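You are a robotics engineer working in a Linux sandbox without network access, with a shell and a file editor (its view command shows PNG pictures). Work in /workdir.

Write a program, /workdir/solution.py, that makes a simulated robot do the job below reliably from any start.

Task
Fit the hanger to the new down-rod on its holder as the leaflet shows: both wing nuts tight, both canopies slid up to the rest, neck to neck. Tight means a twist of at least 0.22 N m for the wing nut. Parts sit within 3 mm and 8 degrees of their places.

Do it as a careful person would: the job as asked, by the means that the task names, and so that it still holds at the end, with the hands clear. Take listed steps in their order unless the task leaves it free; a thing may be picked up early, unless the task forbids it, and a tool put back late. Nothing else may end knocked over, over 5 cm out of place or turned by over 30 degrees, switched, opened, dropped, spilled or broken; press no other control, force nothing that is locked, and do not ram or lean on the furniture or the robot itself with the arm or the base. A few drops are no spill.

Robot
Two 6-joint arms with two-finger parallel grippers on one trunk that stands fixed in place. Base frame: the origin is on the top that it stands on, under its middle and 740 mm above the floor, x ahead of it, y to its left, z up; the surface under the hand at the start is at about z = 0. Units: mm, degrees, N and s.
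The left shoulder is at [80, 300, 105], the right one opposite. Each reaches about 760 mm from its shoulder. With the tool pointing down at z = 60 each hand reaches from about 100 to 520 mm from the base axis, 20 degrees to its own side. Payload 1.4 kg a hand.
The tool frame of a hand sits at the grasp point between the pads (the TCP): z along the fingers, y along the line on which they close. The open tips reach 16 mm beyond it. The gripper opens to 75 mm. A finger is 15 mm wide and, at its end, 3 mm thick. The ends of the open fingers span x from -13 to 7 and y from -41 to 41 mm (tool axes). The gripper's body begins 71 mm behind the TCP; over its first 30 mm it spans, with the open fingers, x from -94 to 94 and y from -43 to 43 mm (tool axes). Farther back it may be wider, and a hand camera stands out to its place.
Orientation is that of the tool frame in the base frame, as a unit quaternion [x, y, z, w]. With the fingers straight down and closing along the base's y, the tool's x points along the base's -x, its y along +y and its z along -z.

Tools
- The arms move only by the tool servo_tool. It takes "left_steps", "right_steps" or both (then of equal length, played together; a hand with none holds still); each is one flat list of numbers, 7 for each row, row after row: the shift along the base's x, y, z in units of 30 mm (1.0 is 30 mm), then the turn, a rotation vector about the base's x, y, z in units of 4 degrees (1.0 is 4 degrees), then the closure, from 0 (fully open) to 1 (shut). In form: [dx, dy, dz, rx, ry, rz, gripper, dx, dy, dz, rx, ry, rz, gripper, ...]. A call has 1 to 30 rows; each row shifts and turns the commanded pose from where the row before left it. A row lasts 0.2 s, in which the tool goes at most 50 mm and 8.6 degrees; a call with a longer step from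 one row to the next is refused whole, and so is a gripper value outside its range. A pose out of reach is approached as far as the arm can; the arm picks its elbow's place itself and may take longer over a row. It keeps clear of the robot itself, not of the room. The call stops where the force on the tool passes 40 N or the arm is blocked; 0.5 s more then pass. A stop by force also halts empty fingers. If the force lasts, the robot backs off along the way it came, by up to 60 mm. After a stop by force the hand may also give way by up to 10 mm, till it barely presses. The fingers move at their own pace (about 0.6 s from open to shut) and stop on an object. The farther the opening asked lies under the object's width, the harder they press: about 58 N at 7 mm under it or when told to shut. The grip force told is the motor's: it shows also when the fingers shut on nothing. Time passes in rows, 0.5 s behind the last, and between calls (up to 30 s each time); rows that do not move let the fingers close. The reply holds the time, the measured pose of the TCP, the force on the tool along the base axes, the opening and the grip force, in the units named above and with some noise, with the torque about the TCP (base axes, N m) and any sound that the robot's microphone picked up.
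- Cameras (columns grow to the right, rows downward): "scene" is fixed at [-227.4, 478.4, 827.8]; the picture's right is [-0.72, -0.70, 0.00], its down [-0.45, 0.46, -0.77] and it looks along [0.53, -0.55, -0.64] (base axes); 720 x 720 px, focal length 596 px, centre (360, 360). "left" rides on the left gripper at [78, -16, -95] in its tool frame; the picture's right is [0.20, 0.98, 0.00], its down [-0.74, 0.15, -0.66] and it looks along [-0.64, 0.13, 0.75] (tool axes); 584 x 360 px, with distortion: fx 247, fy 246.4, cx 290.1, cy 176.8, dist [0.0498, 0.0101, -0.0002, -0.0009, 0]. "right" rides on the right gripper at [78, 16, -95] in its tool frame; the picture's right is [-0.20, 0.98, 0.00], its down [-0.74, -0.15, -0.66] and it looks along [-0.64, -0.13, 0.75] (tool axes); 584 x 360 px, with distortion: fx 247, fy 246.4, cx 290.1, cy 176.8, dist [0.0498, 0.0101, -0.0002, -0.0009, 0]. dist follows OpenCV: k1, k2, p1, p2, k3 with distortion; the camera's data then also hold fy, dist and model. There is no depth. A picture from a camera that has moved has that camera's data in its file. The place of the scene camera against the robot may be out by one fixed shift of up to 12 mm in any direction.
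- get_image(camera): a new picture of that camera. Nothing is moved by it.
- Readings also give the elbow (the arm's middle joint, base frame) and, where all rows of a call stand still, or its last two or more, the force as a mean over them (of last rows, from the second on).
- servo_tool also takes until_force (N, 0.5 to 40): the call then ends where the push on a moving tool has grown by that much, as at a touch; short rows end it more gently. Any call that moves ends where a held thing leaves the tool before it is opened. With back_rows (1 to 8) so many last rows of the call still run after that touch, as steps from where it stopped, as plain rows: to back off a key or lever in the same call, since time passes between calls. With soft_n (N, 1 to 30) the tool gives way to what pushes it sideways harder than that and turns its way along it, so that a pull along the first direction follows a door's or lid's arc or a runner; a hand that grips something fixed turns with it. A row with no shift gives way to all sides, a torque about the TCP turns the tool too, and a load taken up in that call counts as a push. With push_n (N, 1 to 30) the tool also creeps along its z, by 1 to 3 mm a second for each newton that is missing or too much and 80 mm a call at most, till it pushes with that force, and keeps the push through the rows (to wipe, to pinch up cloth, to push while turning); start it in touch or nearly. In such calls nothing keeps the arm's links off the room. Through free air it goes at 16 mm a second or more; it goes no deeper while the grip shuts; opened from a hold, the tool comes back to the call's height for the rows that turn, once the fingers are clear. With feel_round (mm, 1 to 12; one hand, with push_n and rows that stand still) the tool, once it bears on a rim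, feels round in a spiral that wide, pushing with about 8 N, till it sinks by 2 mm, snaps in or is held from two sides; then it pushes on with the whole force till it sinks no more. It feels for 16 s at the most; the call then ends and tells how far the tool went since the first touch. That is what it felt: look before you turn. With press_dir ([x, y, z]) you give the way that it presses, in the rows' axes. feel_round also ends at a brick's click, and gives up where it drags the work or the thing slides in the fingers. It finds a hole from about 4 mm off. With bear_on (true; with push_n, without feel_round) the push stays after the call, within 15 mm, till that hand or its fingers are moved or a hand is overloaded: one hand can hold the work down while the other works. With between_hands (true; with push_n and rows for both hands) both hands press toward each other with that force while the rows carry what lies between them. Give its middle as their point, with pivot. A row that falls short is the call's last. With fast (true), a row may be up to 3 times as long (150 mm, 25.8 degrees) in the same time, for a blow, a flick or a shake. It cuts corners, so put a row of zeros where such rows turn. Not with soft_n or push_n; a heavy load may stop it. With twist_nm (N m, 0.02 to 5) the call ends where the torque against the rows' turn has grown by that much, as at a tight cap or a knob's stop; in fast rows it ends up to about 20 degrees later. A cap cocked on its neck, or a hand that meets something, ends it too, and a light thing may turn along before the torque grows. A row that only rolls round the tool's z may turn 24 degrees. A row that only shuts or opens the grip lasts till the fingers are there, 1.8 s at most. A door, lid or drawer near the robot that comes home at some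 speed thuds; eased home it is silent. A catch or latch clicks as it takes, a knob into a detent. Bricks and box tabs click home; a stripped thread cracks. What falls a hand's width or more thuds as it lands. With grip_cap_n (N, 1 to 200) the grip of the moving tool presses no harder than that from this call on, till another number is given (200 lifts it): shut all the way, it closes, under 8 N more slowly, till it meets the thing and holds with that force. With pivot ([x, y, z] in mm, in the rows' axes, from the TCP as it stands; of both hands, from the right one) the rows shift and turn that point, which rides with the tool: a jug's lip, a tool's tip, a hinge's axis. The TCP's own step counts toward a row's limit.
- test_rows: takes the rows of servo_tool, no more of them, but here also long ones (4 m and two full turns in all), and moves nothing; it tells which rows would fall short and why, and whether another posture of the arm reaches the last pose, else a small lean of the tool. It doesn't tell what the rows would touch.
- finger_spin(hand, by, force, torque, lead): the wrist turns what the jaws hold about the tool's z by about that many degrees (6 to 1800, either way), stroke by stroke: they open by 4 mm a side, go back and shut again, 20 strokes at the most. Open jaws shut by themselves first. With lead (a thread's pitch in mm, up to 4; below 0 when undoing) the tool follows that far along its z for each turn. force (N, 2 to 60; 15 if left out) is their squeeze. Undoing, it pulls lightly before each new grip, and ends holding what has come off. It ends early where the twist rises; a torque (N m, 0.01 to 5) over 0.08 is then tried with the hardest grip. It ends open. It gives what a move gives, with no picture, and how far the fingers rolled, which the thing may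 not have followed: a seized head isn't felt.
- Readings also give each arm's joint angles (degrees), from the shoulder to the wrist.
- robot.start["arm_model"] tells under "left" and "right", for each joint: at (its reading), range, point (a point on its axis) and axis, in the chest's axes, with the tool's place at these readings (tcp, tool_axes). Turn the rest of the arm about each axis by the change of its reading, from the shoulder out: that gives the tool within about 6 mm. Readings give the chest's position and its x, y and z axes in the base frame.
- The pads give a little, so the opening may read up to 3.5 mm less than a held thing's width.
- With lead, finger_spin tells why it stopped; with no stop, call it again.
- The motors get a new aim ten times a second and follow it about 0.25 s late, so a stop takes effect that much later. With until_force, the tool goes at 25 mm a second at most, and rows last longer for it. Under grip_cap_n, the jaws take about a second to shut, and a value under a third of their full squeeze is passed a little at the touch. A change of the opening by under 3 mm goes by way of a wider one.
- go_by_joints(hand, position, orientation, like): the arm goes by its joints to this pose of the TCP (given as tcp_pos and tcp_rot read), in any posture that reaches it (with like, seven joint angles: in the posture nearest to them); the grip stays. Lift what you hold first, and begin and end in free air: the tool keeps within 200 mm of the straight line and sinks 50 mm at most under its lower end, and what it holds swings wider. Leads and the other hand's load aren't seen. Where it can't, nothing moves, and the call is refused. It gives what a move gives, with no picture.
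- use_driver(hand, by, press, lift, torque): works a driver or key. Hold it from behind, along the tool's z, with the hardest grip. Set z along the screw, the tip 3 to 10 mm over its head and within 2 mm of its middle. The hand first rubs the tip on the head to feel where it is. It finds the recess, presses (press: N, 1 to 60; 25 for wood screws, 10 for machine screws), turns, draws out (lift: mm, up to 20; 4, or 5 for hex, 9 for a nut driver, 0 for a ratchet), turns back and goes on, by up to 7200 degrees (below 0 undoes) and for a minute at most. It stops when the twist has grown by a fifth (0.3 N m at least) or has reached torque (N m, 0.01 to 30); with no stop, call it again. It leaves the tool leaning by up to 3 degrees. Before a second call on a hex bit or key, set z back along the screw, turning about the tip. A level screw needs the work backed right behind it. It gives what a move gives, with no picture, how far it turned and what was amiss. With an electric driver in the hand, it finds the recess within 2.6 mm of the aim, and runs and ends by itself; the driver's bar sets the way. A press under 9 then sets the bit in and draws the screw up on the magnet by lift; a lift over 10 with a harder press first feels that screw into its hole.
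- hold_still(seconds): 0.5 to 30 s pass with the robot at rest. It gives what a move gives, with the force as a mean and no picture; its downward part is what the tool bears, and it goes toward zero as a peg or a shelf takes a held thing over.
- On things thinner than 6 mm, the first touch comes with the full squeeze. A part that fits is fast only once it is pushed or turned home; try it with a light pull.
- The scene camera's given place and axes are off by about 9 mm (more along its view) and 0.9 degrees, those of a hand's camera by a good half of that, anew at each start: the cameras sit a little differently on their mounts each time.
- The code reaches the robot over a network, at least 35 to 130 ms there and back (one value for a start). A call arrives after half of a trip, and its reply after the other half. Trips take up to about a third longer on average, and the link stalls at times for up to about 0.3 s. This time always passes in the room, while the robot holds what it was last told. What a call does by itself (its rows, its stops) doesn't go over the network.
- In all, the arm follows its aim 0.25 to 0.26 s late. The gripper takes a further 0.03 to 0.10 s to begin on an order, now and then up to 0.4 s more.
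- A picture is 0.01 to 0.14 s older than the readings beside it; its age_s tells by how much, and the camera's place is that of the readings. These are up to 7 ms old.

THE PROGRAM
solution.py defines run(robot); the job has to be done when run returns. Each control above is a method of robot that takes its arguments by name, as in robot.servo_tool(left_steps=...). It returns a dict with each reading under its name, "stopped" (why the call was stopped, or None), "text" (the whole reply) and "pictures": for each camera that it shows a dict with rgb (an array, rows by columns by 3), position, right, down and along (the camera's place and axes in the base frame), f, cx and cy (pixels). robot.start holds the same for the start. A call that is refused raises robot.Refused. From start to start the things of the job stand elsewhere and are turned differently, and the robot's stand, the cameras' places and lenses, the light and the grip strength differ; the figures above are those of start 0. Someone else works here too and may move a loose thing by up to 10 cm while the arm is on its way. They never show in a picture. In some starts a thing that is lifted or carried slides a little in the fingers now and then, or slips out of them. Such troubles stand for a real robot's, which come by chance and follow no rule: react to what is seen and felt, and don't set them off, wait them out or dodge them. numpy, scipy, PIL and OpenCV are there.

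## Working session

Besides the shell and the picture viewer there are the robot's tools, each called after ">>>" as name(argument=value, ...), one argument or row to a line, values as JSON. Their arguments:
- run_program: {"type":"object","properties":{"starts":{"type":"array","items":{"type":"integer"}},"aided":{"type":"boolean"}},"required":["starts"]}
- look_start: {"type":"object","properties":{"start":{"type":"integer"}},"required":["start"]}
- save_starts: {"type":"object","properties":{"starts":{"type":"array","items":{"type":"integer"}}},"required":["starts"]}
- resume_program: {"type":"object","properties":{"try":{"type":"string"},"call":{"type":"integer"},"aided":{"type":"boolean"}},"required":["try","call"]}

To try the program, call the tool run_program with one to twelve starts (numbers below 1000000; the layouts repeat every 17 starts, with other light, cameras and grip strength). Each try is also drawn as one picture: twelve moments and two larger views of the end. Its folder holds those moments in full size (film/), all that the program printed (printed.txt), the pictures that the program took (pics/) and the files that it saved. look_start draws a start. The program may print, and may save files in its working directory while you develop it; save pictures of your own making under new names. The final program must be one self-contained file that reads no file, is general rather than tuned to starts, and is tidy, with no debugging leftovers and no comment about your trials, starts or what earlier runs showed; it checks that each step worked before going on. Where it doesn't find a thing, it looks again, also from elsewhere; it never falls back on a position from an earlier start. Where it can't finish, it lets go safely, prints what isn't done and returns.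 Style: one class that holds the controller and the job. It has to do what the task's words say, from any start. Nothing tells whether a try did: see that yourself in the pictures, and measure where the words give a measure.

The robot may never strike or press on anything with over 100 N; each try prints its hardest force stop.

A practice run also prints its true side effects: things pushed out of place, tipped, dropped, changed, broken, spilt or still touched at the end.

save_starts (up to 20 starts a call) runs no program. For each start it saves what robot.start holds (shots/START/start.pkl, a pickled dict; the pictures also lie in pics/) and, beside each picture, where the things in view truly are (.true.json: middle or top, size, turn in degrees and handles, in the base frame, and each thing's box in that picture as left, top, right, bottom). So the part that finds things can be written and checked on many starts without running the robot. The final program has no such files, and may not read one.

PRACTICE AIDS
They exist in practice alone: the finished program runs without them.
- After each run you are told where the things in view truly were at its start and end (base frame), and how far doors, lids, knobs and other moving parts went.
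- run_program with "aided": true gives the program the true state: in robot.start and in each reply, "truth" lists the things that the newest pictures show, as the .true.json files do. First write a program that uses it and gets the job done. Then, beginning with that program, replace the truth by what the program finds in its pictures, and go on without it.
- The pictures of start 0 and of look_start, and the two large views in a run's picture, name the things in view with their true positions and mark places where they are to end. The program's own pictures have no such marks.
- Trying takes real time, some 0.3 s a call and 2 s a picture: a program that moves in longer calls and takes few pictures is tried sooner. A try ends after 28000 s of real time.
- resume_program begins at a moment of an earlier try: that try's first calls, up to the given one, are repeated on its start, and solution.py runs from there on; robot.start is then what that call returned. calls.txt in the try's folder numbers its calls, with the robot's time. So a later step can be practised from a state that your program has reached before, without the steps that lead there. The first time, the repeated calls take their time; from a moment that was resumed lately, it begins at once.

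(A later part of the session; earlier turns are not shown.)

```bash
cd /workdir && ls && wc -l src/*.py && cat an/replay.out | tail -20
```

```text
__pycache__
an
build.py
dev.py
fake.py
kin.py
lib.py
pics
probe.py
runs
shots
solution.py
src
start0
tmp
vis.py
  226 src/a_geometry.py
  233 src/b_models.py
  310 src/c_vision.py
  120 src/d_planning.py
  419 src/e_job.py
 1308 total
008_start17 mount 0.7 ok 0.99 share 0.76 innov [0.68 0.76 0.89 0.13 0.15 0.19] [-457.68  -14.94    0.24]
    left [-4.69 -2.07  2.38] [-0.26  0.54  0.14 -1.4  -0.2  -0.37  0.    0.04  0.04  0.12  0.16  0.01] [-5.76 -1.36  2.38  0.45 -1.28] 0.9743589743589743
    right [ 9.8  -0.87 -1.77] [-0.38  0.62 -0.48  2.45 -0.55 -0.06  0.    0.02  0.11  0.19  0.16  0.02] [ 6.22 -0.22 -1.77 -0.22 -0.83] 1.0
008_start18 mount 0.57 ok 0.93 share 0.66 innov [0.97 1.   0.67 0.11 0.16 0.14] [-450.97 -313.15   -0.69]
    left [19.14  3.44 -4.75] [ 1.29 -0.6  -0.22  4.56  2.45 -0.56  0.    0.04  0.09  0.29  0.27 -0.02] [ 6.48  3.4  -4.75 -0.02 -0.38] 0.9333333333333333
    right [ 5.43  0.16 -1.  ] [0.   0.   0.   0.   0.   0.   0.   0.04 0.07 0.15 0.2  0.  ] [ 0.   0.  -1.   0.  -0.6] 0.0
008_start19 mount 0.74 ok 0.99 share 0.74 innov [0.67 1.05 0.67 0.12 0.13 0.19] [-452.74   85.15    0.27]
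    left [ 5.88  3.32 -2.92] [ 0.74 -0.08 -0.74  2.18  2.78 -1.95  0.    0.05  0.08  0.1   0.24  0.01] [ 0.03  3.89 -2.92  0.56 -0.74] 1.0
    right [ 4.08 -2.96 -0.62] [ 0.09  0.71 -0.33  0.58  0.27  2.31  0.    0.02  0.08  0.16  0.26  0.02] [-4.58 -2.37 -0.62  0.08 -1.15] 0.9818181818181818
008_start23 mount 0.74 ok 0.98 share 0.76 innov [0.63 0.83 0.58 0.09 0.1  0.16] [-452.96 -165.03   -0.08]
    left [ 7.62 -1.07 -0.29] [-0.2   0.3  -0.25  1.47 -0.91 -0.45  0.    0.03  0.06  0.27  0.24  0.01] [ 0.16  0.04 -0.29 -0.03 -0.68] 1.0
    right [ 7.93 -1.61 -0.25] [ 0.46  0.66 -0.27  1.97  0.9   1.78  0.    0.03  0.05  0.21  0.18 -0.  ] [ 1.3  -0.5  -0.25  0.05 -0.83] 0.9487179487179487
008_start24 mount 0.59 ok 0.92 share 0.67 innov [0.96 0.75 0.62 0.08 0.13 0.14] [-459.12  288.89    0.53]
    left [-12.39   5.2    0.9 ] [-0.69  0.46 -1.54 -2.13 -0.57 -2.4   0.    0.03  0.05  0.14  0.25 -0.  ] [-10.47   1.87   0.9    0.18  -0.41] 0.8571428571428571
    right [10.93  2.44 -0.44] [-0.46  0.04 -0.38  2.2   0.99 -0.4   0.    0.02  0.1   0.21  0.23  0.01] [ 7.27 -1.09 -0.44  0.05 -0.31] 0.9473684210526315
008_start31 mount 0.47 ok 0.98 share 0.73 innov [0.73 0.88 0.44 0.07 0.09 0.17] [-462.45 -212.18    0.25]
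    left [-5.71  2.52 -0.03] [-0.02 -0.16  0.08 -1.66  1.09 -1.53  0.    0.04  0.06  0.16  0.17 -0.02] [-1.94  0.45 -0.03  0.16 -0.82] 0.9787234042553191
    right [-1.13  2.08 -1.  ] [0.   0.   0.   0.   0.   0.   0.   0.04 0.07 0.15 0.2  0.  ] [ 0.   0.  -1.   0.  -0.6] 0.0
```

```bash
cd /workdir && cat src/e_job.py
```

```text
# --------------------------------------------------------------------------
# The controller and the job
# --------------------------------------------------------------------------

DEAD_BAND = np.array([0.07, 0.23, 0.16, 0.42, 0.38, 0.45])
LEAST_STEP = np.array([0.02, 0.02, 0.025, 0.04, 0.05, 0.12])
BASE_PLAY = 0.12
WRIST_PLAY = np.array([0, 0, 0, 0.2, 0.2, 0])
# An arm's errors: joint offsets, give under gravity, passing slack, and its foot's shift and tilt.
OFFSETS, GIVE, SLACK, FOOT = slice(0, 6), slice(6, 12), slice(12, 18), slice(18, 23)
USUAL_ERRORS = np.r_[np.zeros(6), 0, 0.035, 0.07, 0.15, 0.2, 0, np.zeros(8), -1, 0, -0.6]
ERROR_SIZES = np.r_[1.6, 1.6, 1.8, 2.8, 2.6, 2.8, 0.001, 0.015, 0.05, 0.12, 0.15, 0.1,
                    0.11, 0.07, 0.08, 0.09, 0.09, 0.12, 9, 3, 2, 0.3, 0.4]
STAND_SIZES = np.array([14.0, 14.0, 0.8])
GRIP_DOUBT = spread_of(0.6, 0.3, 0.6, 0.7, 1.5, 1.5)
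SLIDE = spread_of(3, 0.3, 3, 1, 7, 1)


class Trouble(Exception):
    """A step did not work as meant."""


class HangerFitter:
    """All poses are kept in the bench's frame; only readings and aims are in the robot's base frame."""

    def __init__(self, robot):
        self.robot = robot
        self.errors = np.r_[np.zeros(3), USUAL_ERRORS, USUAL_ERRORS]
        self.sizes = np.r_[STAND_SIZES, ERROR_SIZES, ERROR_SIZES]
        self.doubt = np.diag(self.sizes ** 2)
        self.arms = {}
        for k, hand in enumerate(HANDS):
            reading = self.reading_in(robot.start, hand)
            self.arms[hand] = Record(
                name=hand, index=3 + len(ERROR_SIZES) * k + np.arange(len(ERROR_SIZES)), aim=reading, closure=0.0,
                joints=joints_for(ROOTS[hand], reading), play=0.0, bias=np.zeros(6),
                load=None, calibrated=False,
                given_mount=inverse(reading) @ camera_of(robot.start["pictures"][hand]), mount=None)
        self.note(robot.start)
        self.things, self.chance = [], np.random.default_rng(0)

    # ---- where the arms truly are ----

    @staticmethod
    def reading_in(reply, hand):
        return pose(reply[hand + "_tcp_pos"], Rotation.from_quat(reply[hand + "_tcp_rot"]).as_matrix())

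    def note(self, reply):
        self.reply = reply
        for hand, arm in self.arms.items():
            self.note_pose(arm, self.reading_in(reply, hand))
            arm.width = reply[hand + "_gripper_width"]
            arm.force = np.array(reply[hand + "_contact_force"])

    def note_pose(self, arm, reading):
        """Take a new reading; what was known of the joints' slack fades as they move."""
        joints = joints_for(ROOTS[arm.name], reading)
        keep = np.ones(len(self.errors))
        keep[arm.index[SLACK]] = np.exp(-np.abs(joints - arm.joints).max() / 25 - np.abs(joints - arm.joints) / 8)
        self.errors *= keep
        self.doubt = self.doubt * np.outer(keep, keep) + np.diag((1 - keep ** 2) * self.sizes ** 2)
        arm.play = np.clip(arm.play + joints[0] - arm.joints[0], -BASE_PLAY, BASE_PLAY)
        arm.joints, arm.reading = joints, reading

    def root(self, arm, errors=None):
        errors = self.errors if errors is None else errors
        foot = errors[arm.index[FOOT]]
        stand = pose((*errors[:2], 0), turn(Z, errors[2]))
        return stand @ ROOTS[arm.name] @ pose(foot[:3], turn([*foot[3:], 0]))

    def joint_errors(self, arm, joints, errors=None):
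        own = (self.errors if errors is None else errors)[arm.index]
        torques = gravity_torques(joints)
        return own[OFFSETS] + own[GIVE] * torques + own[SLACK] + WRIST_PLAY * np.tanh(torques / 0.15)

    def posture(self, arm, errors=None):
        return arm.joints + self.joint_errors(arm, arm.joints, errors) - arm.play * np.eye(6)[0]

    def tool(self, arm, errors=None):
        return tool_at(self.root(arm, errors), self.posture(arm, errors))

    def picture(self, arm):
        picture = self.robot.get_image(camera=arm.name)["pictures"][arm.name]
        self.note_pose(arm, camera_of(picture) @ inverse(arm.given_mount))
        return Record(rgb=picture["rgb"], lens=lens_of(picture), camera=None, hidden=None, fields={}, width=arm.width)

    def find_mount(self, arm, views):
        """Where the camera sits on the gripper, from the fingers in views at several openings."""
        def rim(line):
            return (line.materials[:, 0] != line.materials[:, 1]) & (line.points[:, 2] > -45)

        shifts, scores = lattice(*[np.arange(-15, 15.1, 1.5)] * 3), 0
        for view in views:
            view.camera = arm.given_mount
            line = outline(view, finger_mesh(view.width), np.eye(4))
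            line = subset(line, rim(line) & (line.points[:, 2] > -25))
            scores = scores + edge_scores(view, line.points - shifts[:, None], line.normals, 3).sum(1)
        centre = pose(arm.given_mount[:3, 3])
        found = fit(views, [placed(finger_mesh(view.width), inverse(centre)) for view in views], centre,
                    spread_of(4, 4, 4, 0.3, 0.3, 0.3), (5, 3, 2, 2), keep=lambda line: rim(
                        Record(materials=line.materials, points=apply(centre, line.points))),
                    errors=np.r_[-shifts[scores.argmax()] / 4, 0, 0, 0])
        arm.mount = centre @ inverse(found.frame) @ arm.given_mount
        return found.share

    def place_camera(self, arm, view):
        """Set the view's camera from the readings, and improve it and the arm's errors from the bench's edges."""
        view.camera = arm.mount
        view.hidden = gripper_mask(view, np.eye(4), view.width)
        camera = view.camera = self.tool(arm) @ arm.mount
        slopes = np.zeros((6, len(self.errors)))
        for k in (0, 1, 2, *arm.index):
            errors = self.errors + 0.01 * np.eye(len(self.errors))[k]
            slopes[:, k] = difference(self.tool(arm, errors) @ arm.mount, camera) / 0.01
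        centre = pose(camera[:3, 3])
        mesh, around = placed(BENCH_MESH, inverse(centre)), self.scenery(bench=False)
        doubts = np.zeros(len(self.errors))
        doubts[arm.index] = 0.3 * ERROR_SIZES
        best = None
        for doubt in (self.doubt, self.doubt + np.diag(doubts ** 2)):
            factor = np.linalg.cholesky(doubt)
            spread = -np.c_[slopes @ factor, spread_of(0.15, 0.15, 0.15, 0.04, 0.04, 0.04)]
            vague = np.linalg.norm(spread[:3]) + 4.3 * np.linalg.norm(spread[3:]) > 8
            found = (fit_widely(view, mesh, centre, spread, around) if vague
                     else fit([view], mesh, centre, spread, (4, 2), around, spacing=4))
            needed = max(0.6, best[0].share + 0.1 if best else 0) if vague else 0.45
            if found.share > needed and found.support > (120 if vague else 20):
                best = found, factor, spread
            if vague or found.share > 0.58 or found.total < 200:
                break
        view.anchored, view.found = best is not None, found
        if best:
            found, factor, spread = best
            self.errors = self.errors + factor @ found.errors[:-6]
            self.doubt = factor @ found.doubt[:-6, :-6] @ factor.T
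            view.camera, view.found = nudged(camera, -spread @ found.errors), found
        view.tool = view.camera @ inverse(arm.mount)
        return view

    def scenery(self, without=(), bench=True):
        meshes = [placed(thing.kind.mesh, thing.frame) for thing in self.things
                  if not any(thing is skipped for skipped in without)] + [BENCH_MESH] * bench
        return joined(*meshes) if meshes else None

    def look(self, arm):
        view = self.picture(arm)
        self.carry_along(arm, self.tool(arm))
        self.place_camera(arm, view)
        self.carry_along(arm, view.tool)
        return view

    @staticmethod
    def carry_along(arm, tool):
        if arm.load:
            arm.load.thing.frame = tool @ arm.load.grip

    def calibrate(self):
        """Find the cameras' true mounts from pictures of the fingers at several openings."""
        views = {hand: [] for hand in HANDS}
        for closure in (0.0, 0.5, 0.8, 1.0):
            rows = [0.0] * 6 + [closure]
            self.note(self.robot.servo_tool(left_steps=rows * 3, right_steps=rows * 3))
            for hand, arm in self.arms.items():
                arm.closure = closure
                views[hand].append(self.picture(arm))
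        for hand, arm in self.arms.items():
            self.find_mount(arm, views[hand])

    # ---- moving ----

    def send(self, arm, aims, still=0, **options):
        """Play a row for each aim, then rows that stand still. False where the robot stopped short."""
        rows, last = [], arm.aim
        for aim in aims:
            step = difference(aim, last)
            count = int(max(np.linalg.norm(step[:3]) / 48, np.linalg.norm(step[3:]) / 8.4)) + 1
            rows += [np.r_[step[:3] / 30 / count, step[3:] / 4 / count, arm.closure]] * count
            last = aim
        rows += [np.r_[np.zeros(6), arm.closure]] * still
        for first in range(0, len(rows), 30):
            steps = {arm.name + "_steps": np.concatenate(rows[first:first + 30]).tolist()}
            self.note(self.robot.servo_tool(**steps, **options))
            if self.reply["stopped"] or "out of reach" in self.reply["text"]:
                arm.aim = arm.reading
                return False
        arm.aim = last
        return True

    def follow(self, arm, postures, still=0, **options):
        """Go through true postures, each joint's aim leading by what its friction holds it back."""
        wanted = postures - self.joint_errors(arm, postures)
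        wanted = postures - self.joint_errors(arm, wanted)
        aims, last, play, way = [], arm.joints - arm.play * np.eye(6)[0], arm.play, np.zeros(6)
        for joints in wanted:
            moving = np.abs(joints - last) > LEAST_STEP
            way, last = np.where(moving, np.sign(joints - last), way), np.where(moving, joints, last)
            play = way[0] * BASE_PLAY if way[0] else play
            aims.append(joints + arm.bias + way * DEAD_BAND + play * np.eye(6)[0])
        return self.send(arm, tool_at(ROOTS[arm.name], np.array(aims)), still, **options)

    def obstacles(self, arm, without=()):
        other = self.arms[HANDS[arm.name == "left"]]
        stand = pose((*self.errors[:2], 0), turn(Z, self.errors[2]))
        loads = [held.load.thing for held in self.arms.values() if held.load]
        things = [moved(thing.kind.solids, thing.frame) for thing in self.things
                  if not any(thing is skipped for skipped in (*without, *loads))]
        return np.concatenate([BENCH_SOLIDS, moved(ROBOT_SOLIDS, stand),
                               arm_solids(link_frames(self.root(other), self.posture(other)))] + things)

    def balls(self, arm):
        balls = gripper_balls(arm.name, arm.width)
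        if arm.load:
            own = arm.load.thing.kind.balls
            balls = np.r_[balls, np.c_[apply(arm.load.grip, own[:, :3]), own[:, 3]]]
        return balls

    def travel(self, arm, goal, still=0):
        """Go to a tool pose through free air, the slower the nearer anything is."""
        root, balls, solids = self.root(arm), self.balls(arm), self.obstacles(arm)
        path = free_path(root, self.posture(arm), joints_for(root, goal), balls, solids)
        if path is None:
            raise Trouble("no free way")
        tools = tool_at(root, path)
        lengths = np.linalg.norm(np.diff(carried(tools, balls), axis=0), axis=2).max(1)
        turns = np.linalg.norm(turn_of(tools[1:, :3, :3] @ tools[:-1, :3, :3].transpose(0, 2, 1)), axis=1)
        speeds = np.clip(8 + 1.2 * clearance(root, path, balls, solids), 10, 45)
        times = np.r_[0, np.cumsum(np.maximum(lengths / speeds[1:], turns / 7.5))]
        ramp = np.linspace(0, 1, int(times[-1]) + 4)[1:]
        ramp = np.cumsum(np.minimum(np.minimum(ramp, ramp[::-1]) * len(ramp) / 3, 1))
        postures = np.stack([np.interp(ramp / ramp[-1] * times[-1], times, column) for column in path.T], 1)
        if not self.follow(arm, postures, still):
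            raise Trouble("the arm was stopped on its way")

    def glide(self, arm, goal, speed=6.0, still=0, **options):
        """Go straight to a tool pose, by speed millimetres a row."""
        step = difference(goal, self.tool(arm))
        count = int(max(np.linalg.norm(step[:3]), 2 * np.linalg.norm(step[3:])) / speed) + 1
        return self.follow(arm, joints_for(self.root(arm), between(self.tool(arm), goal, count)), still, **options)

    def settle(self, arm, goal, way=-Z, tolerance=0.45, tries=8):
        """Bring the tool to a pose, more closely across the way than along it; every move scatters a little."""
        for attempt in range(tries):
            error = difference(goal, self.tool(arm))[:3]
            along = error @ way
            if np.hypot(np.linalg.norm(error - along * way), along / 2.5) < tolerance * (1 + attempt / 10):
                break
            if not self.glide(arm, goal, still=2):
                raise Trouble("the hand was stopped")
            arm.bias += 0.25 * np.clip(joints_for(self.root(arm), goal) - self.posture(arm), -0.5, 0.5)

    def set_jaws(self, arm, opening, still=2):
        arm.closure = float(np.clip(1 - opening / OPEN, 0, 1))
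        self.send(arm, [], still)

    # ---- choosing poses ----

    def reach_costs(self, arm, tools):
        """The postures for tool poses, and a cost that grows as they near the joints' limits."""
        joints = joints_for(self.root(arm), tools)
        margin = joint_margin(joints - self.joint_errors(arm, arm.joints))
        return joints, np.where(margin > 3, np.maximum(14 - margin, 0) ** 2 / 40, np.inf)

    def pose_costs(self, arm, stages, opening, solids, extra=np.zeros((0, 4))):
        """Costs for hands that pass through stages: pairs of tool poses and the gap wanted there."""
        costs, balls = 0, np.r_[gripper_balls(arm.name, opening), extra]
        stages = [(*self.reach_costs(arm, tools), gap) for tools, gap in stages]
        costs = np.max([cost for _, cost, _ in stages], 0)
        for joints, _, wanted in stages:
            left = np.flatnonzero(np.isfinite(costs))
            if len(left):
                unique, back = np.unique(joints[left].round(2), axis=0, return_inverse=True)
                gaps = clearance(self.root(arm), unique, balls, solids, spare=4.0)[back.ravel()]
                costs[left] += np.where(gaps > 1.2, 3 * np.maximum(1 - gaps / wanted, 0) ** 2, np.inf)
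        return costs

    def viewpoint(self, arm, point, near=130, far=190, unlike=(), steep=50, gap=22):
        """A tool pose from which the camera sees the point well, from another side than the directions in unlike."""
        chance, count = self.chance, 4000
        towards = unit(np.c_[chance.uniform(-1, 1, (count, 2)) * np.tan(np.radians(steep)), -np.ones(count)])
        rays = unit(np.c_[chance.uniform(-0.35, 0.35, count), chance.uniform(-0.45, -0.12, count), np.ones(count)])
        frames = []
        for ahead, other in ((towards, chance.normal(size=(count, 3))), (rays, X)):
            aside = unit(np.cross(ahead, other))
            frames.append(np.stack([aside, np.cross(ahead, aside), ahead], -1))
        cameras, ranges = np.tile(np.eye(4), (count, 1, 1)), chance.uniform(near, far, count)
        cameras[:, :3, :3] = frames[0] @ frames[1].transpose(0, 2, 1)
        cameras[:, :3, 3] = point - towards * ranges[:, None]
        tools = cameras @ inverse(arm.mount)
        joints, costs = self.reach_costs(arm, tools)
        costs += np.abs((joints - self.posture(arm)) * [1, 1, 1, 0.6, 0.6, 0.4]).max(1) / 40
        costs += (ranges - near) / 40 + 6 * (1 + towards[:, 2])
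        for direction in unlike:
            costs += 8 * np.maximum(1 - np.degrees(np.arccos(np.clip(towards @ direction, -1, 1))) / 35, 0)
        order = np.argsort(costs)[:min(np.isfinite(costs).sum(), 400)]
        balls, solids = self.balls(arm), self.obstacles(arm)
        for batch in np.array_split(order, 8) if len(order) else []:
            if len(batch):
                sight = point - towards[batch, None] * np.linspace(12, near, 25)[:, None]
                free = gaps_to(BENCH_SOLIDS, sight, np.linspace(1, 10, 25)) > 0
                free &= clearance(self.root(arm), joints[batch], balls, solids) > gap
                if free.any():
                    return tools[batch[free.argmax()]]
        return None

    def plan(self, arm, thing, start, target):
        """The best grasp with which this arm takes the thing from the start to the target, or None."""
        kind, solids = thing.kind, self.obstacles(arm, [thing])
        tools, tilts, widths = grasps_of(kind, start)
        best = None
        for width in set(widths):
            lifted = all_shifted(tools, 2.5 * Z)
            stages = [(lifted, 2.5), (backed(lifted, 8), 8), (backed(tools, 40), 15), (all_shifted(tools, 25 * Z), 10)]
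            costs = self.pose_costs(arm, stages, width + 9, solids) + (tilts / 35) ** 2
            able = np.flatnonzero(np.isfinite(costs) & (widths == width))
            if not len(able):
                continue
            holds = inverse(start) @ tools[able]
            goals = np.concatenate([frame @ kind.symmetries for frame in target.frames])
            ends = (goals[:, None] @ holds).reshape(-1, 4, 4)
            lifted = all_shifted(ends, 2.5 * Z)
            stages = [(lifted, 2.5), (backed(lifted, 12), 8), (backed(ends, 40), 15),
                      (all_shifted(ends, -target.way * (target.entry + 18)), 10)]
            total = self.pose_costs(arm, stages, width + 7, solids)
            sight = unit(np.repeat(goals[:, :3, 3], len(able), 0) - (ends @ arm.mount)[:, :3, 3])
            total = (total + target.care * (1 + sight[:, 2]) * 6).reshape(len(goals), -1) + costs[able]
            goal, hold = np.unravel_index(total.argmin(), total.shape)
            if np.isfinite(total.min()) and (best is None or total.min() < best.cost):
                best = Record(arm=arm, cost=total.min(), hold=holds[hold], width=width, tilt=tilts[able[hold]],
                              choice=goal // len(kind.symmetries), symmetry=kind.symmetries[goal % len(kind.symmetries)])
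        return best

    # ---- seeing parts closely ----

    def refine(self, thing, view, drift=0.5):
        """Improve a resting thing's pose from a new view; False where it is not seen there."""
        spread = widened(thing.spread, spread_of(drift, drift, drift, 0.1, 0.1, 0.1))
        found = locate([view], thing.kind, thing.frame, spread, self.scenery([thing]))
        self.last = found
        if found.share < 0.3 or found.support < 8:
            return False
        thing.frame, thing.spread = found.frame, widened(found.spread)
        return True

    def refine_grip(self, arm, views):
        """Measure how the load lies in the fingers, which it may have slid between; False where it is not seen."""
        load, kind = arm.load, arm.load.thing.kind
        fingers = finger_mesh(arm.width)
        around = joined(fingers, box(-900, 900, -900, 900, 300, 301, OTHER))
        close = [Record(rgb=view.rgb, lens=view.lens, camera=arm.mount, hidden=None, fields={}) for view in views]
        band = np.zeros(views[0].rgb.shape[:2], np.uint8)
        band[int(project(close[0], [[-5, -40, -60], [-5, 40, -60]])[:, 1].min()) - 12:] = 1
        for pixel in outline(close[0], fingers, np.eye(4), placed(kind.mesh, load.grip), spacing=1).pixels:
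            cv2.circle(band, tuple(pixel.round().astype(int).tolist()), 1, 1, -1)
        for view in close:
            view.hidden = band
        found = locate(close, kind, load.taken, load.doubt, around)
        self.fits = [found]
        if found.share < 0.85 * load.share:
            slid = locate(close, kind, load.taken, widened(load.doubt, SLIDE), around)
            self.fits.append(slid)
            if slid.support > 1.25 * found.support + 4 and slid.share > found.share + 0.1:
                found, load.taken, load.doubt = slid, slid.frame, widened(slid.spread, GRIP_DOUBT)
        if found.share < 0.25:
            return False
        load.grip, load.spread, load.share = found.frame, found.spread, found.share
        self.carry_along(arm, self.tool(arm))
        return True

    # ---- picking up and putting in place ----

    def pick(self, thing, plan):
        arm = plan.arm
        arm.closure = 1 - (plan.width + 9) / OPEN
        self.travel(arm, backed(thing.frame @ plan.hold, 40), still=3)
        for distance in (thing.kind.radius / 3 + 5 if thing.kind is not ROD else 15, 0):
            if not self.refine(thing, self.look(arm)):
                raise Trouble(f"the {thing.kind.name} is not where it was seen")
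            grasp = thing.frame @ plan.hold
            self.glide(arm, backed(grasp, min(distance, 16)), still=3)
        self.settle(arm, grasp, tolerance=0.7, tries=3)
        self.set_jaws(arm, 0, still=3)
        if not plan.width - 4.5 < arm.width < plan.width + 1.5:
            raise Trouble(f"the fingers missed the {thing.kind.name}")
        grip = inverse(self.tool(arm)) @ thing.frame
        grip[1, 3] = inverse(plan.hold)[1, 3]
        arm.load = Record(thing=thing, grip=grip, taken=grip, doubt=GRIP_DOUBT, spread=GRIP_DOUBT, share=0.5,
                          width=plan.width)
        self.refine_grip(arm, [self.look(arm)])
        self.glide(arm, shifted(self.tool(arm), 25 * Z))

    def seat(self, arm, target, plan):
        load, way = arm.load, target.way

        def tool_for(depth):
            return shifted(target.frames[plan.choice] @ plan.symmetry, (depth - target.entry) * way) @ inverse(load.grip)

        self.travel(arm, tool_for(-18), still=1)
        view = self.look(arm)
        self.glide(arm, tool_for(-6), still=3)
        for attempt in range(6):
            self.refine_grip(arm, [view, self.look(arm)])
            self.settle(arm, tool_for(-2), way)
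            self.glide(arm, tool_for(min(5, target.entry + 1)), speed=1.0, still=2)
            short = difference(tool_for(min(5, target.entry)), self.tool(arm))[:3] @ way
            self.say("try", attempt, short)
            view = self.look(arm)
            if short < 2:
                break
            self.glide(arm, tool_for(-4), still=3)
        else:
            raise Trouble("it does not go in")
        self.glide(arm, tool_for(target.entry + 0.5), speed=3, still=2)
        self.say("home", difference(tool_for(target.entry), self.tool(arm)))
        self.look(arm)
        self.set_jaws(arm, load.width + 7)
        load.thing.frame = target.frames[plan.choice] @ plan.symmetry
        load.thing.spread, arm.load = spread_of(0.4, 0.4, 0.3, 0.7, 0.7, 1.5), None
        self.glide(arm, backed(self.tool(arm), 40), speed=8, still=3)
        self.refine(load.thing, self.look(arm))
```

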